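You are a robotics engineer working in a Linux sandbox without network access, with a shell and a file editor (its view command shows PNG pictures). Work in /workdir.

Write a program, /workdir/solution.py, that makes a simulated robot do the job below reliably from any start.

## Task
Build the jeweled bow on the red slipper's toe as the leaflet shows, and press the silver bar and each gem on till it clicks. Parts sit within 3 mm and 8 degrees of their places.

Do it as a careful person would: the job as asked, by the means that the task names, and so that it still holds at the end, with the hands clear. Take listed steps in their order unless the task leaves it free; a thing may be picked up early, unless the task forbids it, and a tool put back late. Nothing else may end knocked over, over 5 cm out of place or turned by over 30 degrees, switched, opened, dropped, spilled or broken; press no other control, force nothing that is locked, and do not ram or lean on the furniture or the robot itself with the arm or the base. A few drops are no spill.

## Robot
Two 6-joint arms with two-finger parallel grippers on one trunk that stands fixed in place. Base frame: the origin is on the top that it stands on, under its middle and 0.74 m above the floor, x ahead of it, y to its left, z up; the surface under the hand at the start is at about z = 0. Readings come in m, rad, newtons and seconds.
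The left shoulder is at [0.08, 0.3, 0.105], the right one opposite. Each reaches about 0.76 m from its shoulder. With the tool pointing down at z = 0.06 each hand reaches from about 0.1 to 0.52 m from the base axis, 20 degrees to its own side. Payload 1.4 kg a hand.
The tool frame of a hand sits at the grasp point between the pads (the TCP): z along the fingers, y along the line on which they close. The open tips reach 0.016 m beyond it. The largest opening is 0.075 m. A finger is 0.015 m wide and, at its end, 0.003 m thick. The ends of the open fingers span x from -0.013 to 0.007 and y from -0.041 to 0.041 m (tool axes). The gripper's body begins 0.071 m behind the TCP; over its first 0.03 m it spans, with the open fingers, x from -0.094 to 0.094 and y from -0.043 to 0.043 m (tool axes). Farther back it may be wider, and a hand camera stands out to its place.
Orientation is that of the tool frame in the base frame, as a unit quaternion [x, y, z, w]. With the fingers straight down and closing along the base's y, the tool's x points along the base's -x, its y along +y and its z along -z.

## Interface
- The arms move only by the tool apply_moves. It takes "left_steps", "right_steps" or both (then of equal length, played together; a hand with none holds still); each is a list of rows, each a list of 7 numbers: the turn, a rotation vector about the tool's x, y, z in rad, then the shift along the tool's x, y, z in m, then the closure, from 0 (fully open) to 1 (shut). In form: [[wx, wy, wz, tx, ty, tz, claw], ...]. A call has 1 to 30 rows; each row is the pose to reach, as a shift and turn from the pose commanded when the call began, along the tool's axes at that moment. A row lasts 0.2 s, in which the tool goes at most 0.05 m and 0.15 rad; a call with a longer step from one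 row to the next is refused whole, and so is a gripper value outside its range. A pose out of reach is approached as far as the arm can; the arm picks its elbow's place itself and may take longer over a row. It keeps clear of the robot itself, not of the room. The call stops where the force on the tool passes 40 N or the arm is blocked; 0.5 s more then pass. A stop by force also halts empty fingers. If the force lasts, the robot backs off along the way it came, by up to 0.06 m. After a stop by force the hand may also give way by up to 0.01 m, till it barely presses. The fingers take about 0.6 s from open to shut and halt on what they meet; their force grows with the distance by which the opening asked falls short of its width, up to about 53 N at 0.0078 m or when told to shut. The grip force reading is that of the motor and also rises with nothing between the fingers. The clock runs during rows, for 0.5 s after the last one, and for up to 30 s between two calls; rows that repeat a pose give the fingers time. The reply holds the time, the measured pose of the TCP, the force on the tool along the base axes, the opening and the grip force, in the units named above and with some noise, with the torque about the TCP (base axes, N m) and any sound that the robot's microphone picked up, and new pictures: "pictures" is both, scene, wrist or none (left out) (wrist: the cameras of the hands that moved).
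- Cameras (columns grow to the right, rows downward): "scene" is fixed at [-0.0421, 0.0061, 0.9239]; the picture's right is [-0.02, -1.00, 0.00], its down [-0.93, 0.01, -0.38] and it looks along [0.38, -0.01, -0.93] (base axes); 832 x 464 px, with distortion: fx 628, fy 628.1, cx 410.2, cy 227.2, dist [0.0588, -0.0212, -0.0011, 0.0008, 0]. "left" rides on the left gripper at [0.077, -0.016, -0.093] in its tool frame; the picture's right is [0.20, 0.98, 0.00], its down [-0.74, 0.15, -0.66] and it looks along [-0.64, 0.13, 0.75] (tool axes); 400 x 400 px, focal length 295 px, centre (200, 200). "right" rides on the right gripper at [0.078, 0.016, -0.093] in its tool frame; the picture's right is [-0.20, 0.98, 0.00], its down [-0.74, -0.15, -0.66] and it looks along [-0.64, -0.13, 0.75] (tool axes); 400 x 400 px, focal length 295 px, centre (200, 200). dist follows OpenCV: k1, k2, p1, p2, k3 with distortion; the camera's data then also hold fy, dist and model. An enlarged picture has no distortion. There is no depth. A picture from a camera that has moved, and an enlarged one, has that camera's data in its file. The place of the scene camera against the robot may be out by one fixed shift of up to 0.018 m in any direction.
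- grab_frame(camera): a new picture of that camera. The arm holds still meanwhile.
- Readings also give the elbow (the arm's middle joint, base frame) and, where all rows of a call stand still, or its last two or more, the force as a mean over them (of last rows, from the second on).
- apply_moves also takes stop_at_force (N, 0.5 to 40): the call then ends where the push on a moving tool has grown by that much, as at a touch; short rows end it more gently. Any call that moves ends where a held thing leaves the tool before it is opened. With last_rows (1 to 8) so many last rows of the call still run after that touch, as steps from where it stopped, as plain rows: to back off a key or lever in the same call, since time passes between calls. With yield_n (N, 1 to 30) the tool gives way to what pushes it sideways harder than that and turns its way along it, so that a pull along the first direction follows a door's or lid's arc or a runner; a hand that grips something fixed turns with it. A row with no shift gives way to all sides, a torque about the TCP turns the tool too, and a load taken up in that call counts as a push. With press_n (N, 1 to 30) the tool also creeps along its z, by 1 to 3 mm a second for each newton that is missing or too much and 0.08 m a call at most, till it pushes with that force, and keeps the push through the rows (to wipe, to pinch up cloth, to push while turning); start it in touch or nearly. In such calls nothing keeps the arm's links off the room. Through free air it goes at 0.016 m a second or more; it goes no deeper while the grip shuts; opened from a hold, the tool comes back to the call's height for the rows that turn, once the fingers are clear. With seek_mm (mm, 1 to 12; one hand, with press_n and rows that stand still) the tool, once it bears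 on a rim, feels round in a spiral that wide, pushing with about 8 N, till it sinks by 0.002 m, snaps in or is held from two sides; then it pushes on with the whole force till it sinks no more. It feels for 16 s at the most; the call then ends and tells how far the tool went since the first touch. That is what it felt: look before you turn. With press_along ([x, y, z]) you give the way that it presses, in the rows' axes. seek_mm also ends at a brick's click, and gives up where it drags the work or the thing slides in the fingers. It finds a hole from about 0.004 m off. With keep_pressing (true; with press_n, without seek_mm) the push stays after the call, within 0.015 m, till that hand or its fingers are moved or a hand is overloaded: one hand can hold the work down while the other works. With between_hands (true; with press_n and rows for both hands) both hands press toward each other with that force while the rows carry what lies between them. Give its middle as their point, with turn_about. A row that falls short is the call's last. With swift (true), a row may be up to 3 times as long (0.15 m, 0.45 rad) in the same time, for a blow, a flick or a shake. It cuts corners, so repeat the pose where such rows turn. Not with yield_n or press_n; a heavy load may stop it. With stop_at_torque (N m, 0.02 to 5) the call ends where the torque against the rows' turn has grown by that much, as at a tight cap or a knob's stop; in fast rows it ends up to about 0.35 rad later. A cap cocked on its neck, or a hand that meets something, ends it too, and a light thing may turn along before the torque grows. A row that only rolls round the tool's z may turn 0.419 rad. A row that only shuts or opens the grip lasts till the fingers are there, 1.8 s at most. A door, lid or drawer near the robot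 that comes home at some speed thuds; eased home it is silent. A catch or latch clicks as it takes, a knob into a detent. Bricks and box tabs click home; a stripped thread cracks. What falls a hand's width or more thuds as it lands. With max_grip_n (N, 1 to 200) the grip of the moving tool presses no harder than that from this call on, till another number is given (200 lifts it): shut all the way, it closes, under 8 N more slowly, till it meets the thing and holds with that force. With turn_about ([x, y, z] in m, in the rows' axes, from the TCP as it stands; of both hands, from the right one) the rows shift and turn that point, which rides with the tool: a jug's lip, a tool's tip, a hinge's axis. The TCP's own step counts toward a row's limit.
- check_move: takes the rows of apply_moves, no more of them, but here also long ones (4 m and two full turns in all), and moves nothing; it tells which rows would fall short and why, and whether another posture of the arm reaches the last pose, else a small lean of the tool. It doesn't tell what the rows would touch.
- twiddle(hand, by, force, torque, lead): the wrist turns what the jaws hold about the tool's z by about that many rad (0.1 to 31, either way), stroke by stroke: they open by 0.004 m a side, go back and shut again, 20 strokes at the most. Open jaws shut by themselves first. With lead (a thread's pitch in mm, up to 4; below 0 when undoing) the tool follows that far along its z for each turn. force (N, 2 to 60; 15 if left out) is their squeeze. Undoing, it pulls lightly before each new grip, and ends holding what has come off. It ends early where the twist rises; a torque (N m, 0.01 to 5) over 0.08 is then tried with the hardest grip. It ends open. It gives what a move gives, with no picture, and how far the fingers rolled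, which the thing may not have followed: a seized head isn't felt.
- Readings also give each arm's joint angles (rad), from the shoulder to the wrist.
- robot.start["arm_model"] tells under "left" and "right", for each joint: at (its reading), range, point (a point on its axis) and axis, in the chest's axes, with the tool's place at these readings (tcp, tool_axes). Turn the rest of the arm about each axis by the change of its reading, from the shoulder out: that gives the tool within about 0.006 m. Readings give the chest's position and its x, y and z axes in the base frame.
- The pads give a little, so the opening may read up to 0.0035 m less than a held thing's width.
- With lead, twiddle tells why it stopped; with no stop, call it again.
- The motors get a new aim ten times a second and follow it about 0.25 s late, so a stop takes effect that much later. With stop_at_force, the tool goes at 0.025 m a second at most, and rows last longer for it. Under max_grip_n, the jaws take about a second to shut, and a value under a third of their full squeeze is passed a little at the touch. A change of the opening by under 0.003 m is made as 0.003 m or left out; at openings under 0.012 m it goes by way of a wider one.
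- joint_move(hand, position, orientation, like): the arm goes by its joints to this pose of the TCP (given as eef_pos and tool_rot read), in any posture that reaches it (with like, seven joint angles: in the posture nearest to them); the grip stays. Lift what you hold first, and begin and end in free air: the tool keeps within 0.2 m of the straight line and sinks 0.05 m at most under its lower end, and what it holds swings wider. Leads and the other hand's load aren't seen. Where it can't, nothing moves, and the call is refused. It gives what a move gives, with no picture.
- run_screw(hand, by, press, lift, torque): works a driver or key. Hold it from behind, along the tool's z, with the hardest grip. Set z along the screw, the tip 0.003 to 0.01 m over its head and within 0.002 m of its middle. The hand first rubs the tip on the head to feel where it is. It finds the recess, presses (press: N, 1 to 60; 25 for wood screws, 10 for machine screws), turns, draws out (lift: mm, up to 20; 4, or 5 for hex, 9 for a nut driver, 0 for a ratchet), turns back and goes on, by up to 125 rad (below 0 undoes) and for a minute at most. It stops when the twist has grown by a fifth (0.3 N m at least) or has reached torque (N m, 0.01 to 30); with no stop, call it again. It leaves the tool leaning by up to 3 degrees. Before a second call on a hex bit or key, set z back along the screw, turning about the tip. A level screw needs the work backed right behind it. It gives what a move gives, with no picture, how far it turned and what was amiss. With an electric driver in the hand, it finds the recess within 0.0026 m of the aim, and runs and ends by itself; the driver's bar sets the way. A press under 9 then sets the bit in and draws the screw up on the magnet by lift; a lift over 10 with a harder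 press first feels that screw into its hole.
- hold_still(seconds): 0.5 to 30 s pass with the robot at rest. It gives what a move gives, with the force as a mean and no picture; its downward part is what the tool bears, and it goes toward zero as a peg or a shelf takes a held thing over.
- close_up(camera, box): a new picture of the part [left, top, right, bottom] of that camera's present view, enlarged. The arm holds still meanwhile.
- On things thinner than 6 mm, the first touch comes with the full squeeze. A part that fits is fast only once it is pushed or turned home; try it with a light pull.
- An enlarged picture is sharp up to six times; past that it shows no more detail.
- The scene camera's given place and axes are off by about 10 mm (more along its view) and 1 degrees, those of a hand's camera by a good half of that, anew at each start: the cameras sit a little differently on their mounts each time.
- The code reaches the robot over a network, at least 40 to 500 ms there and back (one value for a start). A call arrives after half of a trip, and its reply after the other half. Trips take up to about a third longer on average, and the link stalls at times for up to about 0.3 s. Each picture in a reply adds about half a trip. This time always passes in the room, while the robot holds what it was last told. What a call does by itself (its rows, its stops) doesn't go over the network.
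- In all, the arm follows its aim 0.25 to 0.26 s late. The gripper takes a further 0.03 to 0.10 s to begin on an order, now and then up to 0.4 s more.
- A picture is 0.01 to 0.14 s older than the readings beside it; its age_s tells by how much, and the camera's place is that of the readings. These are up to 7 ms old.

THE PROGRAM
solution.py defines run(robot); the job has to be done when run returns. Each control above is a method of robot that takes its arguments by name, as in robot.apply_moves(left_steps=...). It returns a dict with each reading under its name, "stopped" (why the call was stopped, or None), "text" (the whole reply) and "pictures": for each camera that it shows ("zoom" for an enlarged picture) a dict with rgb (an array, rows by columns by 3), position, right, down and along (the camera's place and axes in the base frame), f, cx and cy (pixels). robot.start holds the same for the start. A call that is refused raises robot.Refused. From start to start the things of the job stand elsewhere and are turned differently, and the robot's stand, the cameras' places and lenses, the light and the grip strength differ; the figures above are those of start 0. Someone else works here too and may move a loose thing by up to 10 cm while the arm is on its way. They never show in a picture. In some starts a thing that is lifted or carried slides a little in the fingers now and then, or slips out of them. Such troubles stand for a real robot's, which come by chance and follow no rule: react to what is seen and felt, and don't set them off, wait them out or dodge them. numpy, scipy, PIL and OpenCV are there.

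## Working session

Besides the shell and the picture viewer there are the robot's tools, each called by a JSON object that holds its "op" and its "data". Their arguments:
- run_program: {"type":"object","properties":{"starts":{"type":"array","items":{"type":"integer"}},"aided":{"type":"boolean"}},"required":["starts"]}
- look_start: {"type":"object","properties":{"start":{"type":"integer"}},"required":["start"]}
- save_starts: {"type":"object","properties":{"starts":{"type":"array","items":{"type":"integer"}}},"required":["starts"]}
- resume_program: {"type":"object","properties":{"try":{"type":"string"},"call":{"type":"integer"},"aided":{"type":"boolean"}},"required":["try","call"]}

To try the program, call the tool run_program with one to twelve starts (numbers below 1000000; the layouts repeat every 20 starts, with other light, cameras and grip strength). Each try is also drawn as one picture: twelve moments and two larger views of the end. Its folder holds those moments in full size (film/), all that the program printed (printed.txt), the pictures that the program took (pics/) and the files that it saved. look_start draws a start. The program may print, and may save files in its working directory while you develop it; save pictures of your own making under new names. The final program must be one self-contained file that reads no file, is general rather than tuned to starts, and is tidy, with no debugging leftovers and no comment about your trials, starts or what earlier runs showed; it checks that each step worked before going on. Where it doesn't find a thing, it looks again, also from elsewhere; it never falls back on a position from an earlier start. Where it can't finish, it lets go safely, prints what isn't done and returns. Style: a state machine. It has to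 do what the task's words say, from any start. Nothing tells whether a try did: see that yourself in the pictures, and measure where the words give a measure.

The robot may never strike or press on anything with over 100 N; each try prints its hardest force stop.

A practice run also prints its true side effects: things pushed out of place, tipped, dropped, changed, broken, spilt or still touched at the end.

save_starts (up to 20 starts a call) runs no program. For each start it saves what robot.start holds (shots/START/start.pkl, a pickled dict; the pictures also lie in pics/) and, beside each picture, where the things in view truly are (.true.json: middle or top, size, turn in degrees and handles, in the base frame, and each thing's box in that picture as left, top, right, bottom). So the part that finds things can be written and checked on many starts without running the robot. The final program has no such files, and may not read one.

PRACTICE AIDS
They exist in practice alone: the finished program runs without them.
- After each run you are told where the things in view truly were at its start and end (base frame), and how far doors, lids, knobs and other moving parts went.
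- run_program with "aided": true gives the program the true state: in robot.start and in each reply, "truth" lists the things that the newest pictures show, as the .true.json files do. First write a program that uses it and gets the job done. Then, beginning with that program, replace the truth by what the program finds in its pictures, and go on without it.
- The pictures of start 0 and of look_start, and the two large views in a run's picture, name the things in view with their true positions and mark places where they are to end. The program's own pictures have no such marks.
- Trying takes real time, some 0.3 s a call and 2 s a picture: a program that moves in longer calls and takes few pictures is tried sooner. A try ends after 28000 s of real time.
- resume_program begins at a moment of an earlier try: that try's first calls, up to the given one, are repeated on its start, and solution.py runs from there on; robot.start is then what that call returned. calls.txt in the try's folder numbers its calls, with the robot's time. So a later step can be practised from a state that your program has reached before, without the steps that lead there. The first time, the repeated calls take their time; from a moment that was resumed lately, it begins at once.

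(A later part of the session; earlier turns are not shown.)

```bash
cd /workdir && cat src/a_base.py src/b_kin.py src/c_shapes.py
```

```text
import re

import numpy as np
import cv2
from scipy.spatial import ConvexHull
from scipy.spatial.transform import Rotation

MM = 1e-3
DEG = np.pi / 180
UP = np.array([0.0, 0.0, 1.0])
COMPASS = np.array([(np.cos(a), np.sin(a)) for a in np.arange(0, 360, 10) * DEG])


# ---------------------------------------------------------------- rigid motions

def unit(v):
    v = np.asarray(v, float)
    return v / np.maximum(np.linalg.norm(v, axis=-1, keepdims=True), 1e-12)


def wrap(a, period=2 * np.pi):
    return (a + period / 2) % period - period / 2


def rot(v):
    return Rotation.from_rotvec(np.array(v, float)).as_matrix()


def rotvec(R):
    return Rotation.from_matrix(R).as_rotvec()


def frame(R=None, p=(0, 0, 0)):
    T = np.eye(4)
    if R is not None:
        T[:3, :3] = R
    T[:3, 3] = p
    return T


def flat(x, y, z=0.0, yaw=0.0):
    return frame(rot([0, 0, yaw]), (x, y, z))


def inv(T):
    return frame(T[:3, :3].T, -T[:3, :3].T @ T[:3, 3])


def carry(T, X):
    return np.asarray(X) @ T[:3, :3].T + T[:3, 3]


def shifted(T, d):
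    return frame(T[:3, :3], T[:3, 3] + d)


def step(x):
    """The motion with rotation vector x[:3] and shift x[3:]."""
    return frame(rot(x[:3]), x[3:])


def unstep(T):
    return np.r_[rotvec(T[:3, :3]), T[:3, 3]]


def adjoint(T):
    """Takes a small step in the axes of T into the axes in which T is given."""
    A = np.kron(np.eye(2), T[:3, :3])
    A[3:, :3] = np.cross(T[:3, 3], T[:3, :3].T).T
    return A


def between(A, B, s):
    R = A[:3, :3] @ rot(s * rotvec(A[:3, :3].T @ B[:3, :3]))
    return frame(R, A[:3, 3] + s * (B[:3, 3] - A[:3, 3]))


def apart(A, B):
    """Distance and angle between two poses."""
    x = unstep(inv(A) @ B)
    return np.linalg.norm(x[3:]), np.linalg.norm(x[:3])


def grid(*axes):
    """Every combination of the values on these axes, one in a row."""
    return np.stack(np.meshgrid(*axes, indexing="ij"), -1).reshape(-1, len(axes))


def yaw_of(T):
    return np.arctan2(T[1, 0], T[0, 0])


def tilt_of(T):
    return np.arccos(np.clip(T[2, 2], -1, 1))


# ---------------------------------------------------------------- kinematics

JOINTS = [0, 1, 3, 4, 5, 6]


class Chain:
    """One arm: base swivel, three pitch joints, wrist swing and wrist roll."""

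    def __init__(self, start, side):
        model = start["arm_model"][side]
        chest = frame(np.array(start["chest axes"], float).T, start["chest position"])
        self.at = np.array(model["at"])[JOINTS]
        self.range = np.array(model["range"])[JOINTS]
        self.point = carry(chest, np.array(model["point"])[JOINTS])
        self.axis = unit(np.array(model["axis"])[JOINTS] @ chest[:3, :3].T)
        self.home = chest @ frame(rot(rotvec(np.array(model["tool_axes"]).T)), model["tcp"])
        p, a = self.point, self.axis
        self.base = p[0]
        along = np.linalg.lstsq(np.c_[a[4], -a[5]], p[5] - p[4], rcond=None)[0]
        wrist = p[4] + along[0] * a[4]
        self.wrist = carry(inv(self.home), wrist)
        out = unit((wrist - self.base) * [1, 1, 0])
        plane = [np.array([(x - self.base) @ out, x[2]]) for x in (p[1], p[2], p[3], wrist)]
        self.shoulder = plane[0]
        self.links = np.linalg.norm(np.diff(plane, axis=0), axis=1)
        self.zero = self._angles(self.home[None])[0]
        probe = np.array([self.forward(self.at + d) for d in 0.01 * np.eye(6)])
        self.sign = np.sign(np.diag(self._angles(probe) - self.zero))

    def frames(self, q):
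        """How each link has moved from the model's posture."""
        T, out = np.eye(4), []
        for R, p in zip(rot(self.axis * (q - self.at)[:, None]), self.point):
            T = T @ frame(R, p - R @ p)
            out.append(T)
        return out

    def forward(self, q):
        return self.frames(q)[-1] @ self.home

    def axes(self, q):
        moved = self.frames(q)
        return (np.array([T[:3, :3] @ a for T, a in zip(moved, self.axis)]),
                np.array([carry(T, p) for T, p in zip(moved, self.point)]))

    def jacobian(self, q, at):
        """Turn (rows 0 to 2) and shift of the point `at` for each joint, in base axes."""
        a, p = self.axes(q)
        return np.vstack([a.T, np.cross(a, at - p).T])

    def _angles(self, T):
        x, z = T[:, :3, 0], T[:, :3, 2]
        wrist = T[:, :3, :3] @ self.wrist + T[:, :3, 3]
        out = unit((wrist - self.base) * [1, 1, 0])
        side = np.cross(UP, out)
        swing = np.sum(z * side, 1)
        link = unit(z - swing[:, None] * side)
        ahead = np.cross(side, link)
        roll = np.arctan2(np.sum(np.cross(ahead, x) * z, 1), np.sum(ahead * x, 1))
        upper, fore, last = self.links
        r = np.sum((wrist - last * link - self.base) * out, 1) - self.shoulder[0]
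        h = wrist[:, 2] - last * link[:, 2] - self.shoulder[1]
        with np.errstate(invalid="ignore"):
            bend = np.arccos((r * r + h * h - upper ** 2 - fore ** 2) / (2 * upper * fore))
        first = np.arctan2(r, h) - np.arctan2(fore * np.sin(bend), upper + fore * np.cos(bend))
        third = np.arctan2(np.sum(link * out, 1), link[:, 2]) % (2 * np.pi)
        return np.c_[np.arctan2(out[:, 1], out[:, 0]), first, bend, third - first - bend,
                     np.arcsin(np.clip(swing, -1, 1)), roll]

    def inverse(self, T):
        """Joint angles (elbow up) for one pose or a stack of poses; nan out of reach."""
        T = np.asarray(T)
        q = self.at + self.sign * (self._angles(T.reshape(-1, 4, 4)) - self.zero)
        return q.reshape(T.shape[:-2] + (6,))

    def margin(self, T):
        """How far the nearest joint is from its stop at these poses; negative out of reach."""
        q = self.inverse(T)
        room = np.minimum(q - self.range[:, 0], self.range[:, 1] - q)
        room[..., 2] -= 0.3
        return np.nan_to_num(room.min(-1), nan=-1.0)


# ---------------------------------------------------------------- shapes

# Shares of red, green and blue in each surface, with the board's grey as white.
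TINTS = {
    "board": (0.333, 0.333, 0.333), "pad": (0.354, 0.333, 0.313), "wood": (0.44, 0.33, 0.23),
    "silver": (0.34, 0.328, 0.332), "paper": (0.35, 0.33, 0.32), "finger": (0.34, 0.33, 0.33),
    "red": (0.69, 0.16, 0.15), "gold": (0.556, 0.403, 0.041), "blue": (0.09, 0.29, 0.62),
    "green": (0.06, 0.68, 0.26), "other": (0.333, 0.333, 0.333),
}
PAINT = {name: i for i, name in enumerate(TINTS)}
TINT = np.array(list(TINTS.values()))


class Shape:
    """Convex pieces, each given as (corners in mm, paint) or (corners, paint, False) if its
    outline is too rough to be measured. Glossy faces mirror their background when seen aslant."""

    def __init__(self, pieces, glossy=False):
        self.glossy = glossy
        planes, ends, faces, spans, owner, self.first, self.corners = [], [], [], [], [], [], []
        for k, piece in enumerate(pieces):
            X = np.asarray(piece[0], float) * MM
            hull = ConvexHull(X)
            keep = np.unique(np.round(hull.equations * [1, 1, 1, 1e3], 3), axis=0, return_index=True)[1]
            self.first.append(len(planes))
            self.corners.append(X[hull.vertices])
            planes.extend(hull.equations[keep])
            for i, others in enumerate(hull.neighbors if len(piece) == 2 else []):
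                for c, j in enumerate(others):
                    n, m = hull.equations[i, :3], hull.equations[j, :3]
                    if j > i and n @ m < 0.9999:
                        a, b = X[np.delete(hull.simplices[i], c)]
                        cuts = np.linspace(a, b, int(np.linalg.norm(b - a) / 0.012) + 2)
                        on = np.abs(X @ hull.equations[[i, j], :3].T + hull.equations[[i, j], 3]) < 1e-6
                        away = np.linalg.norm(np.cross(X - a, unit(b - a)), axis=1)
                        for pair in zip(cuts, cuts[1:]):
                            ends.append(pair)
                            spans.append((on * away[:, None]).max(0))
                            faces.append((n, m))
                            owner.append(k)
        self.planes = np.array(planes)
        self.paint = np.array([PAINT[piece[1]] for piece in pieces])
        self.ends = np.array(ends).reshape(-1, 2, 3)
        self.faces = np.array(faces).reshape(-1, 2, 3)
        self.spans = np.array(spans).reshape(-1, 2)
        self.owner = np.array(owner, int)
        self.points = np.vstack(self.corners)
        self.low, self.high = self.points.min(0), self.points.max(0)
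        self.middle = (self.low + self.high) / 2

    def cast(self, eye, rays):
        """Where each ray first meets the shape (in ray lengths) and the paint there."""
        gap = self.planes[:, :3] @ eye + self.planes[:, 3]
        rate = rays @ self.planes[:, :3].T
        t = -gap / np.where(np.abs(rate) < 1e-12, 1e-12, rate)
        enter = np.maximum.reduceat(np.where(rate <= -1e-12, t, 0.0), self.first, axis=1)
        leave = np.minimum.reduceat(np.where(rate > -1e-12, t, np.inf), self.first, axis=1)
        enter[enter >= leave] = np.inf
        return enter.min(1), self.paint[enter.argmin(1)]

    def distance(self, X):
        """A lower bound on how far each point is from the shape; negative inside."""
        out = np.maximum(self.low - X, X - self.high).max(1)
        near = out < 0.07
        gaps = X[near] @ self.planes[:, :3].T + self.planes[:, 3]
        out[near] = np.maximum(out[near], np.maximum.reduceat(gaps, self.first, axis=1).min(1))
        return out


def prism(outline, low, high):
    return [(x, y, z) for x, y in outline for z in (low, high)]


def block(x0, x1, y0, y1, z0, z1):
    return prism([(x0, y0), (x1, y0), (x1, y1), (x0, y1)], z0, z1)


def ring(x, y, radius, z, sides=20):
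    a = np.arange(sides) * 2 * np.pi / sides
    return [(x + radius * c, y + radius * s, z) for c, s in zip(np.cos(a), np.sin(a))]


def mirrored(points):
    return [(p[0], -p[1], *p[2:]) for p in points]


def rounded(outline, radii):
    """A convex outline with its corners rounded."""
    P, out = np.array(outline, float), []
    for before, p, after, r in zip(np.roll(P, 1, 0), P, np.roll(P, -1, 0), radii):
        u, v = unit(before - p), unit(after - p)
        centre = p + unit(u + v) * r / np.sqrt((1 - u @ v) / 2)
        a, b = (p + w * ((centre - p) @ w) - centre for w in (u, v))
        out += [centre + r * unit(a + s * (b - a)) for s in np.linspace(0, 1, 5)] if r else [p]
    return out


def bow_shape(waist, length, width, thickness, paint):
    wing = prism(rounded([(waist, 17), (width, length), (-width, length), (-waist, 17)], [0, 4, 4, 0]),
                 0, thickness)
    return Shape([(block(-waist, waist, -17, 17, 0, thickness), paint), (wing, paint), (mirrored(wing), paint)],
                 glossy=True)


def ribbon_shape():
    halves = [prism(o, 0, 5) for o in ([(-4, 0), (-4, 17), (-44, 40), (-41, 27), (-12, 2)],
                                       [(-4, 0), (-4, 5), (-41, 27), (-52, 20), (-12, 0)])]
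    pieces = [block(-4, 12, -17, 17, 0, 5)] + halves + [mirrored(h) for h in halves]
    return Shape([(p, "blue") for p in pieces], glossy=True)


def bar_shape():
    """Its sides mirror what lies under it, so they are drawn in under its upper rim."""
    rim = prism(rounded([(10, 45.7), (-10, 45.7), (-10, -45.7), (10, -45.7)], [4] * 4), 4.3, 5.3)
    pieces = [rim + block(-5, 5, -39, 39, 0, 0), block(-9.6, 9.6, -9.6, 9.6, 5.3, 8)]
    for y, r in ((19.4, 8.6), (37.2, 8.1)):
        pieces += [ring(0, s * y, r, 5.3) + ring(0, s * y, r, 8) for s in (1, -1)]
    return Shape([(p, "silver") for p in pieces])


def round_gem_shape(r, paint):
    levels = [(r - 1.3, 0), (r, 1.3), (r, 8.5), (0.82 * r, 10.9), (0.5 * r, 12.5)]
    return Shape([(sum((ring(0, 0, a, z, 12) for a, z in levels), []), paint)], glossy=True)


def square_gem_shape():
    levels = [(6.7, 0), (8, 1.3), (8, 8.5), (6.6, 10.9), (4, 12.5)]
    return Shape([(sum((block(-a, a, -a, a, z, z) for a, z in levels), []), "red")], glossy=True)


def holder_pieces():
    """The blocks around the slipper and the rails on which the flat parts lie."""
    blocks = [block(-61.8, -32.2, 44.8, 54.4, 12, 27.9), block(45.5, 84.8, 33.7, 43.4, 12, 27.9)]
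    rails = [block(x0, x1, y - 3, y + 3, 12, 20) for x0, x1, y in (
        (-85, -33, 103), (-85, -33, 147), (53, 77, 160), (53, 77, 220), (63, 87, -160), (63, 87, -220))]
    rails += [block(x - 3, x + 3, y0, y1, 12, 20) for x, y0, y1 in ((-20, 213, 227), (-80, 213, 227), (-37, 113, 137))]
    return [(b, "wood") for b in blocks + [mirrored(b) for b in blocks]] + [(r, "wood", False) for r in rails]


def board_shape():
    return Shape([(block(-119.75, 119.75, -279.75, 279.75, 11.2, 11.6), "board"),
                  (block(-119.75, 119.75, -279.75, 279.75, 0, 11.2), "wood", False),
                  (block(-104.7, 4.7, -254.7, -95.3, 14.7, 14.9), "pad"),
                  (block(-104.5, 4.5, -254.5, -95.5, 11.6, 14.7), "board", False)] + holder_pieces())


def slipper_shape():
    """In the frame of the plate's top, midway between the pins."""
    def vamp(x, half, top):
        return [(x, s * half * a, z) for s in (1, -1)
                for a, z in ((1, -50), (1, (top - 50) / 2), (0.8, top - 0.2 * (top + 50)), (0.35, top))]

    def walls(x, half, top):
        return block(x, x, -half, half, -50, top)

    toe = vamp(-51, 6, -35) + vamp(-43, 19, -26) + vamp(-26, 30, -16) + vamp(-6, 38, -8) + vamp(18, 41, -4)
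    waist = vamp(18, 41, -4) + walls(45, 37, -6) + walls(100, 32, -3)
    heel = walls(100, 32, -3) + walls(140, 27, 11) + walls(163, 19, 15) + walls(176, 7, 16)
    pins = [ring(0, y, 2.5, 0) + ring(0, y, 2.5, 20.5) + ring(0, y, 1.2, 22) for y in (11, -11)]
    return Shape([(toe, "red", False), (waist, "other", False), (heel, "other", False),
                  (block(-10.8, 10.8, -18, 18, -14, -0.3), "silver")] + [(p, "silver") for p in pins])


def leaflet_shape():
    """In the frame of the middle of its lower edge; it leans back along x."""
    side = [(0, 2), (3, 0), (186.5, 262.5), (183.5, 264.5)]
    return Shape([([(x, y, z) for x, z in side for y in (-210, 210)], "paper")])


def finger_shape(side):
    """In the tool's axes, with its pad at y = 0 and its back toward `side`."""
    cuts = [block(a, b, side * inner, side * outer, z, z) for z, a, b, inner, outer in (
        (16, -5.6, 5.4, 0, 2.8), (2.3, -17.7, 5.5, 0, 5.2), (-11.2, -29.4, 5.5, 0.76, 7.6),
        (-45, -59.7, 7.2, 2.8, 20), (-53, -94, 9, 2.8, 25), (-64, -94, 9, 2.8, 25))]
    pieces = [(a + b, "finger") for a, b in zip(cuts, cuts[1:])]
    return Shape(pieces[:3] + [piece + (False,) for piece in pieces[3:]])


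def hand_parts(width):
    return [(FINGERS[0], flat(0, width / 2)), (FINGERS[1], flat(0, -width / 2)), (PALM, np.eye(4))]


FINGERS = finger_shape(1), finger_shape(-1)
PALM = Shape([(block(-96, 12, -45, 45, -101, -54), "finger", False)])
HOLDERS = Shape(holder_pieces())
LEAFLET = leaflet_shape()
TABLE = Shape([(block(-300, 900, -900, 1200, -30, 0), "wood", False)])
BOARD = board_shape()
SLIPPER = slipper_shape()
```

```bash
cd /workdir && cat src/d_track.py src/e_find.py src/f_world.py
```

```text
# ---------------------------------------------------------------- measuring outlines

class View:
    """A picture; `pose` is where the robot says that its camera is."""

    def __init__(self, picture):
        self.rgb = np.asarray(picture["rgb"], np.float32)
        self.f = float(picture["f"])
        self.centre = np.array([picture["cx"], picture["cy"]], float) - 0.5
        self.size = np.array(self.rgb.shape[1::-1])
        axes = np.array([picture["right"], picture["down"], picture["along"]], float).T
        self.pose = frame(rot(rotvec(axes)), picture["position"])
        self.level = float(np.median(self.rgb))
        self.set_white(np.ones(3))

    def set_white(self, white):
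        self.white, self.cache = white, {}

    def features(self, blur):
        """Shares of red, green and blue and the logarithm of the brightness."""
        if blur not in self.cache:
            c = cv2.GaussianBlur(self.rgb, (0, 0), blur) / self.white.astype(np.float32) + 5
            total = c.sum(2, keepdims=True)
            self.cache[blur] = np.dstack([c / total, np.log(total)])
        return self.cache[blur]

    def project(self, X):
        return self.centre + self.f * X[..., :2] / np.maximum(X[..., 2:], 1e-6)

    def rays(self, uv):
        uv = np.asarray(uv, float)
        return np.concatenate([(uv - self.centre) / self.f, np.ones(uv.shape[:-1] + (1,))], -1)

    def holds(self, uv, border=0):
        return np.all((uv >= border) & (uv <= self.size - 1 - border), -1)


def sample(image, uv):
    uv = uv.astype(np.float32)
    return cv2.remap(image, uv[..., 0], uv[..., 1], cv2.INTER_LINEAR, borderMode=cv2.BORDER_REPLICATE)


def cast(scene, rays):
    """First hits of camera rays on a list of (shape, pose in the camera's frame)."""
    depth, paint = np.full(len(rays), np.inf), np.full(len(rays), PAINT["other"])
    for shape, T in scene:
        t, p = shape.cast(inv(T)[:3, 3], rays @ T[:3, :3])
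        nearer = t < depth
        depth[nearer], paint[nearer] = t[nearer], p[nearer]
    return depth, paint


def contrast_table():
    """For each pair of paints: how the features should step, how they are weighed, and
    whether the step may go either way."""
    n = len(TINT)
    change, weight, either = np.zeros((n, n, 4)), np.zeros((n, n, 4)), np.zeros((n, n), bool)
    change[..., :3] = TINT[:, None] - TINT[None]
    weight[np.linalg.norm(change, axis=2) > 0.08, :3] = 1

    def by_brightness(a, b, amount, tint=0.0):
        for i, j, s in ((PAINT[a], PAINT[b], 1), (PAINT[b], PAINT[a], -1)):
            change[i, j, 3], weight[i, j] = s * amount, (tint, tint, tint, 0.2)

    for name in ("board", "pad", "wood", "paper", "other", "silver"):
        by_brightness("finger", name, -0.8)
    by_brightness("pad", "board", 0.18, tint=1.0)
    by_brightness("silver", "board", 0.2)
    by_brightness("silver", "pad", 0.2)
    for name in ("board", "pad"):
        either[PAINT["silver"], PAINT[name]] = either[PAINT[name], PAINT["silver"]] = True
    for name in TINTS:
        if name != "finger":
            weight[PAINT["other"], PAINT[name]] = weight[PAINT[name], PAINT["other"]] = 0
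    return change, weight, either


CHANGE, WEIGHT, EITHER = contrast_table()


class Outline:
    """Points on the visible outline of `parts`, (shape, pose in the frame T) each."""

    def __init__(self, view, T, parts, others, count=250, gap=3.0):
        scene = [(s, T @ P) for s, P in parts] + list(others)
        ends, out, paint, part, sides = [], [], [], [], []
        for k, (shape, P) in enumerate(parts):
            C = T @ P
            slant = np.einsum("efk,ek->ef", shape.faces, unit(inv(C)[:3, 3] - shape.ends[:, 0]))
            low, high = slant.min(1), slant.max(1)
            crease = shape.glossy & (low > 0) & (low < 0.36) & (high > 0.36)
            rim = crease | (low <= 0) & (high > 0.14 * shape.glossy)
            spans = np.take_along_axis(shape.spans, slant.argsort(1), 1)
            sides.append((spans * np.c_[low * crease, high * (high < 0.45) * shape.glossy])[rim])
            ends.append(carry(C, shape.ends[rim]))
            out.append(shape.faces[rim].sum(1) @ C[:3, :3].T)
            paint.append(shape.paint[shape.owner[rim]])
            part.append(np.full(rim.sum(), k))
        ends, out, paint, part, sides = map(np.concatenate, (ends, out, paint, part, sides))
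        uv = view.project(ends)
        length = np.linalg.norm(uv[:, 1] - uv[:, 0], axis=1)
        seen = (ends[..., 2].min(1) > 0.02) & view.holds(uv.mean(1), -length[:, None] / 2)
        run = np.r_[0, np.cumsum(length * seen)]
        spacing = max(2.0, run[-1] / (3 * count))
        at = np.arange(spacing / 2, run[-1], spacing)
        e = np.searchsorted(run, at, side="right") - 1
        X = ends[e, 0] + ((at - run[e]) / length[e])[:, None] * (ends[e, 1] - ends[e, 0])
        along = unit(uv[e, 1] - uv[e, 0])
        n = np.c_[along[:, 1], -along[:, 0]]
        plane = np.cross(ends[e, 0], ends[e, 1])
        n *= np.sign(np.sum(plane[:, :2] * n, 1) * np.sum(plane * out[e], 1))[:, None]
        u, inner = view.project(X), paint[e]
        keep = view.holds(u, 4)
        X, u, n, inner, part = X[keep], u[keep], n[keep], inner[keep], part[e][keep]
        sides = sides[e][keep] * view.f / X[:, 2:]
        beyond = u + 1.1 * sides[:, :1] * n
        depth, found = cast(scene, view.rays(np.vstack([u - gap * n, u - 0.1 * n, beyond + 0.1 * n, beyond + gap * n])))
        depth, found = depth.reshape(4, -1), found.reshape(4, -1)
        outer = found[3]
        keep = ((found[0] == inner) & (depth[1] > X[:, 2] - 0.004) & (depth[2] > X[:, 2] - 0.0005)
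                & (found[2] != inner) & (TINT_GAP[found[2], outer] < 0.08) & WEIGHT[inner, outer].any(1))
        keep = np.flatnonzero(keep)
        keep = keep[np.linspace(0, len(keep) - 1, min(len(keep), count)).astype(int)]
        self.view, self.T = view, T
        self.X, self.u, self.n = carry(inv(T), X[keep]), u[keep], n[keep]
        self.inner, self.outer, self.part = inner[keep], outer[keep], part[keep]
        self.leeway = np.where(sides[keep].max(1) > 3, 0.6 * sides[keep].max(1), np.inf)
        self.weight = WEIGHT[self.inner, self.outer]
        self.change = CHANGE[self.inner, self.outer] * self.weight

    def jacobian(self, T):
        """The points in the picture, and how they move with a small step of the frame T."""
        C = carry(T, self.X)
        D = np.zeros((len(C), 2, 3))
        D[:, 0, 0] = D[:, 1, 1] = 1
        D[:, :, 2] = -C[:, :2] / C[:, 2:]
        D = (D * (self.view.f / C[:, 2])[:, None, None]) @ T[:3, :3]
        return self.view.project(C), np.concatenate([np.cross(self.X[:, None], D), D], 2)

    def likeness(self, jump):
        """How well steps in the features (points by trials by 4) match: about 1 if they do."""
        size = np.linalg.norm(self.change, axis=1)[:, None]
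        jump = jump * self.weight[:, None] / size[..., None]
        share = np.einsum("ptk,pk->pt", jump, self.change / size)
        astray = np.sqrt(np.maximum(np.sum(jump * jump, 2) - share ** 2, 0))
        either = EITHER[self.inner, self.outer][:, None]
        return np.where(either, np.abs(share), share) - 1.2 * astray

    def snap(self, reach):
        """Finds each point's edge in the picture, within `reach` px along its normal."""
        view, w = self.view, 6
        s = np.arange(-2 * int(reach + 1) - w - 6, 2 * int(reach + 1) + w + 7) / 2
        uv = self.u[:, None] + s[:, None] * self.n[:, None]
        total = np.cumsum(sample(view.features(0.6), uv), 1)
        jump = (total[:, w:-w - 1] - total[:, :-2 * w - 1] - total[:, 2 * w + 1:] + total[:, w + 1:-w]) / w
        where = s[w + 1:-w]
        like = self.likeness(jump) * view.holds(uv[:, w + 1:-w], 2)
        peak = np.zeros_like(like, bool)
        peak[:, 5:-5] = (like[:, 5:-5] >= like[:, 4:-6]) & (like[:, 5:-5] >= like[:, 6:-4])
        merit = np.minimum(like, 1.0) * peak * (np.abs(where) < self.leeway[:, None]) / (1 + (where / reach) ** 2)
        best, rows = merit.argmax(1), np.arange(len(merit))
        self.found = merit[rows, best] > 0.18
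        a, b = TINT[self.inner], TINT[self.outer]
        swap = (np.linalg.norm(a - 1 / 3, axis=1) < np.linalg.norm(b - 1 / 3, axis=1))[:, None]
        plain = unit(np.where(swap, a, b))
        channel = (a - b) - plain * np.sum((a - b) * plain, 1, keepdims=True)
        channel = np.where(self.weight[:, 3:] > 0, np.sign(jump[rows, best, 3:]), channel)
        level = np.einsum("psk,pk->ps", sample(view.rgb, uv) / view.white, channel)
        near = np.clip(best, 5, len(where) - 6)[:, None] + w + 1 + np.arange(-4, 5)
        slope = np.maximum(level[rows[:, None], near - 1] - level[rows[:, None], near + 1], 1e-6) ** 2
        self.edge = self.u + self.n * (np.sum(slope * s[near], 1) / slope.sum(1))[:, None]
        glare = sample(view.rgb, self.u[:, None] + np.array([[-3], [3]]) * self.n[:, None]).min(2).max(1) > 248
        self.excused = np.isfinite(self.leeway) | glare & (self.weight[:, 3] > 0)


TINT_GAP = np.linalg.norm(TINT[:, None] - TINT[None], axis=2)


class Fit:
    """A measured pose: the share of the outline and the number of its points that were found, and
    the information that they give on a step of the pose."""

    def __init__(self, T, share=0.0, points=0, information=np.zeros((6, 6)), outlines=()):
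        self.T, self.share, self.points = T, share, points
        self.information, self.outlines = information, outlines
        self.merit = share - 12 / max(points, 1)


def spread(turn, shift):
    """The prior of a pose: columns are its independent errors, from sizes in degrees and mm."""
    return np.diag(np.r_[np.broadcast_to(turn, 3) * DEG, np.broadcast_to(shift, 3) * MM])


def search(view, T, prior, parts, others):
    """The error within the prior at which the outline matches best, by shrinking random trials."""
    rng = np.random.default_rng(0)
    z, scatter = np.zeros(prior.shape[1]), np.eye(prior.shape[1]) * 1.2
    for _ in range(7):
        P = T @ step(prior @ z)
        line = Outline(view, P, parts, others, count=140)
        if len(line.X) < 8:
            break
        J = line.jacobian(P)[1] @ prior
        size = np.sqrt(np.mean(np.sum(np.einsum("pk,pkz->pz", line.n, J @ scatter) ** 2, 1)))
        if size < 1.5:
            break
        trials = rng.standard_normal((900, len(z))) @ scatter.T
        trials[0] = 0
        uv = line.u[:, None] + np.einsum("pkz,tz->ptk", J, trials)
        blur = 1.0 if size < 6 else 2.0 if size < 14 else 3.5
        image, across = view.features(blur), line.n[:, None] * (1 + 1.4 * blur)
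        like = line.likeness(sample(image, uv - across) - sample(image, uv + across))
        score = np.mean(np.clip(like, 0, 0.8) * view.holds(uv), 0) - 0.002 * np.sum((z + trials) ** 2, 1)
        best = trials[np.argsort(-score)[:25]]
        z = z + best[0]
        around = best - best[0]
        scatter = np.linalg.cholesky(0.5 * around.T @ around / len(best) + 0.03 * scatter @ scatter.T)
    return z


def measure(views, T, prior, parts, others=(), wide=True):
    """Fits the pose T (in the camera's frame) that carries `parts` to pictures from one place. Blur
    may swell or shrink a whole outline a little; that is fitted along and then dropped."""
    z = search(views[0], T, prior, parts, others) if wide else np.zeros(prior.shape[1])
    P, lines, swell = T @ step(prior @ z), [], 0.0
    rounds = [(views[:1], 7), (views[:1], 4)] + [(views, 5)] * (len(views) > 1) + [(views, 3)]
    for some, reach in rounds:
        lines = [line for line in (Outline(v, P, parts, others) for v in some) if len(line.X)]
        if not lines:
            return Fit(T)
        for line in lines:
            line.snap(reach)
        for loose in (0.5 * reach, 0.3 * reach, 0.9, 0.9):
            information, pull = np.diag([0.0] * 6 + [1]), np.zeros(7)
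            for line in lines:
                u, J = line.jacobian(P)
                scale = MM * line.view.f / carry(P, line.X)[:, 2]
                J = np.c_[np.einsum("pk,pkx->px", line.n, J), np.hypot(0.25, 0.08 * scale)]
                miss, noise = np.sum(line.n * (line.edge - u), 1), np.hypot(0.4, 0.06 * scale)
                line.miss = miss - swell * J[:, 6]
                line.good = line.found & (np.abs(line.miss) < 3 * noise)
                weight = line.found / (1 + (line.miss / (2 * noise * loose)) ** 2) ** 2 / noise ** 2
                weight *= min(1.0, 50 / max(line.found.sum(), 1))
                information += J.T @ (J * weight[:, None])
                pull += J.T @ (weight * miss)
            swell, share = pull[6] / information[6, 6], information[:6, 6] / information[6, 6]
            information, pull = information[:6, :6] - np.outer(share, information[6, :6]), pull[:6] - share * pull[6]
            z = z + np.linalg.solve(prior.T @ information @ prior + np.eye(len(z)), prior.T @ pull - z)
            P = T @ step(prior @ z)
    good = sum(line.good.sum() for line in lines)
    missing = sum(np.sum(~line.good * (1 - 0.75 * line.excused)) for line in lines)
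    return Fit(P, good / max(good + missing, 1), good, information, lines)


# ---------------------------------------------------------------- finding things anywhere

def resemblance(view, paint, blur):
    """For each pixel, how much it looks like the paint: 0 to 1."""
    shares = view.features(blur)[..., :3]
    warmth = shares[..., 0] - shares[..., 2]
    if paint == "wood":
        return np.clip((warmth - 0.05) / 0.08, 0, 1) * (warmth < 0.38)
    if paint in ("board", "paper"):
        bright = view.features(blur)[..., 3] > np.log(1.0 if paint == "board" else 1.6) + np.log(view.level)
        return np.clip(2 - np.linalg.norm(shares - TINT[PAINT[paint]], axis=2) / 0.05, 0, 1) * bright
    return np.clip(2 - np.linalg.norm(shares - TINT[PAINT[paint]], axis=2) / 0.12, 0, 1)


def best_place(view, T, marks, places):
    """The place (x, y, yaw, in the frame T of the camera's) at which the marks, points for each
    paint, fall best on their colours; and that score, 0 to 1."""
    score = np.zeros(len(places))
    c, s = np.cos(places[:, 2:]), np.sin(places[:, 2:])
    for paint, X in marks:
        image = np.pad(resemblance(view, paint, 2.0), 1)
        there = np.stack([places[:, :1] + c * X[:, 0] - s * X[:, 1],
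                          places[:, 1:2] + s * X[:, 0] + c * X[:, 1], 0 * c + X[:, 2]], -1)
        uv = np.clip(view.project(carry(T, there)) + 1.5, 0, view.size + 1).astype(int)
        score += image[uv[..., 1], uv[..., 0]].mean(1) / len(marks)
    x, y, yaw = places[score.argmax()]
    return flat(x, y, 0, yaw), score.max()


def top_points(scene, paint, count, reach=(0.14, 0.3)):
    """Points of that paint on the things of the scene, as seen from high above."""
    above = frame(np.diag([1.0, -1, -1]), (0, 0, 5))
    xy = grid(*(np.arange(-r, r, 0.006) for r in reach))
    rays = np.c_[xy / 5, np.ones(len(xy))]
    depth, found = cast([(shape, above @ T) for shape, T in scene], rays)
    X = carry(above, (rays * np.minimum(depth, 9)[:, None])[found == PAINT[paint]])
    return X[np.random.default_rng(0).permutation(len(X))[:count]]


def balance(view, T, scene):
    """Takes the board's grey as white, if enough of it is in view."""
    uv = grid(*(np.linspace(4, n - 5, 36) for n in view.size))
    paint = cast([(shape, T @ P) for shape, P in scene], view.rays(uv))[1]
    colours = sample(view.rgb, uv[None])[0]
    for name in ("board", "pad"):
        seen = colours[(paint == PAINT[name]) & (colours.max(1) < 253) & (colours.sum(1) > 120)]
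        if len(seen) >= 30:
            white = np.median(seen / seen.sum(1, keepdims=True), 0) / TINT[PAINT[name]]
            if np.abs(white / view.white - 1).max() < 0.25:
                view.set_white(white)
            return


def find_board(view, kit):
    """The board's pose in the frame of the scene camera; `kit` is what should lie on it."""
    pixels = view.rgb.reshape(-1, 3)
    pixels = pixels[pixels.max(1) < 253]
    white = pixels[np.argsort(pixels.min(1))[-len(pixels) // 20:]].mean(0)
    view.set_white(3 * white / white.sum() * [0.96, 1, 1.04])
    scene = kit + [(TABLE, np.eye(4))]
    marks = [(paint, top_points(scene, paint, 30)) for paint in ("red", "gold", "blue", "board", "wood")]
    places = grid(np.arange(0.15, 0.6, 0.015), np.arange(-0.5, 0.5, 0.015), np.arange(-180, 180, 6) * DEG)
    T = inv(view.pose) @ best_place(view, inv(view.pose), marks, places)[0]
    fit = Fit(T)
    for prior in (spread((1, 1, 2.5), (10, 10, 10)), spread(1, 4)):
        balance(view, fit.T, scene)
        fit = measure([view], fit.T, prior, scene)
    return fit


def find_leaflet(view, T, others):
    """The leaflet's pose in the board's frame, which is at T in the camera's."""
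    face = grid([0.004, 0.015, 0.05], np.linspace(-0.2, 0.2, 11))
    marks = [("paper", np.c_[face[:, 0] * 0.7, face[:, 1], face[:, 0] + 0.002]),
             ("wood", np.vstack([grid([-0.005, -0.012], np.linspace(-0.2, 0.2, 9), [0]),
                                 grid([-0.005, 0.02], [-0.23, -0.22, 0.22, 0.23], [0])]))]
    places = grid(np.arange(0.13, 0.22, 0.004), np.arange(-0.3, 0.3, 0.008), np.arange(-12, 13, 1.5) * DEG)
    place = best_place(view, T, marks, places)[0]
    others = [(shape, T @ P) for shape, P in others]
    fit = measure([view], T @ place, spread((0, 0, 1), (3, 8, 0)), [(LEAFLET, np.eye(4))], others)
    fit.T = inv(T) @ fit.T
    return fit

# ---------------------------------------------------------------- what is where

class Trouble(Exception):
    """A step did not work as it should."""


class Kind:
    """A sort of part: its shape and colour, in how many turns it fits its seat, how far it goes
    down once it has met its pins or socket, and the forces to try if it has to click there."""

    def __init__(self, name, shape, paint, turns, depth, pushes=()):
        self.name, self.shape, self.paint = name, shape, paint
        self.turns, self.depth, self.pushes, self.clicks = turns, depth * MM, pushes, bool(pushes)
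        self.gem = name.endswith("gem")
        self.symmetries = np.array([flat(0, 0, 0, 2 * np.pi * k / turns) for k in range(turns)])


RIBBON = Kind("ribbon", ribbon_shape(), "blue", 1, 22)
LARGE_BOW = Kind("large bow", bow_shape(13, 60, 29, 7, "red"), "red", 2, 17)
SMALL_BOW = Kind("small bow", bow_shape(12, 50, 20, 6, "gold"), "gold", 2, 10)
BAR = Kind("silver bar", bar_shape(), "silver", 2, 4, (12, 19, 26, 33))
RED_GEM = Kind("red gem", square_gem_shape(), "red", 4, 2.5, (12, 19, 26))
GREEN_GEM = Kind("green gem", round_gem_shape(7, "green"), "green", 12, 2.5, (12, 19, 26))
BLUE_GEM = Kind("blue gem", round_gem_shape(6.5, "blue"), "blue", 12, 2.5, (12, 19, 26))

# The leaflet's steps: the part, and its seat across and above the slipper's plate in mm.
STEPS = [(RIBBON, 0, 0), (LARGE_BOW, 0, 5), (SMALL_BOW, 0, 12), (BAR, 0, 18), (RED_GEM, 0, 23.5),
         (GREEN_GEM, 19.4, 23.5), (GREEN_GEM, -19.4, 23.5), (BLUE_GEM, 37.2, 23.5), (BLUE_GEM, -37.2, 23.5)]


class Thing:
    """A part. T is its pose in the board's frame, or None while it is held or lost. `sure` tells
    whether that pose was measured from near by, `plain` whether beyond doubt, and `level` whether it
    lies flat on what bears it; `sights` were taken of it there, and `tried` are the hands' poses that
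    were to take it."""

    def __init__(self, kind, T=None):
        self.kind, self.shape, self.seated, self.tried = kind, kind.shape, False, []
        self.guess(T)
        self.level = True

    def middle(self):
        return carry(self.T, self.shape.middle)

    def guess(self, T):
        self.T, self.sure, self.plain, self.level, self.sights = T, False, False, False, []


class World:
    """Everything but the robot, in the board's frame: x toward the heel, z up from the table.
    It begins with the kit as its holders lay it out."""

    def __init__(self):
        self.base = None
        self.plate = flat(-0.062, 0, 0.062)
        self.leaflet = flat(0.15, 0)
        self.things = [Thing(RIBBON, flat(-0.045, 0.125, 0.02)), Thing(LARGE_BOW, flat(0.065, 0.19, 0.02)),
                       Thing(SMALL_BOW, flat(0.075, -0.19, 0.02)), Thing(BAR, flat(-0.05, 0.22, 0.02, np.pi / 2))]
        self.things += [Thing(kind) for kind, _, _ in STEPS if kind.gem]

    def fixed(self):
        return [(BOARD, np.eye(4)), (TABLE, np.eye(4))]

    def stack(self, without=()):
        return [(SLIPPER, self.plate)] + [(t.shape, t.T) for t in self.things if t.seated and t not in without]

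    def loose(self, without=()):
        return [(t.shape, t.T) for t in self.things if t.T is not None and not t.seated and t not in without]

    def scene(self, without=()):
        return self.fixed() + self.stack(without) + self.loose(without) + [(LEAFLET, self.leaflet)]

    def move_stack(self, plate):
        for thing in self.things:
            if thing.seated:
                thing.T = plate @ inv(self.plate) @ thing.T
        self.plate = plate

    def seat(self, step_number):
        kind, across, above = STEPS[step_number]
        return self.plate @ flat(0, across * MM, above * MM)

    def clearance(self, X, radius, without=()):
        """How near the balls at X (any number of sets of them) come to anything."""
        scene = self.scene(without) + [(LEAFLET, self.leaflet @ flat(0, y)) for y in (-0.13, 0.13)]
        gaps = np.min([shape.distance(carry(inv(T), X.reshape(-1, 3))) for shape, T in scene], 0)
        return (gaps.reshape(X.shape[:-1]) - radius).min(-1)

    def floor(self, X, scene=None):
        """The height of the table, the board or else of these things at these points."""
        eye = np.array([0, 0, 50.0])
        rays = np.atleast_2d(X) * [1, 1, 0] - eye
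        return 50 * (1 - cast([(shape, shifted(T, -eye)) for shape, T in scene or self.fixed()], rays)[0])

    def support(self, thing):
        """The height at which a flat part would lie if it were level, and whether it would stay so."""
        X = grid(*[np.arange(-0.06, 0.061, 0.002)] * 2, [0.0048])
        X = carry(thing.T, X[thing.shape.distance(X) < 0])
        heights = self.floor(X, self.scene([thing]))
        reach = (X[heights > heights.max() - 0.0005] - X.mean(0))[:, :2] @ COMPASS.T
        return heights.max(), reach.max(0).min() > 0.002
```

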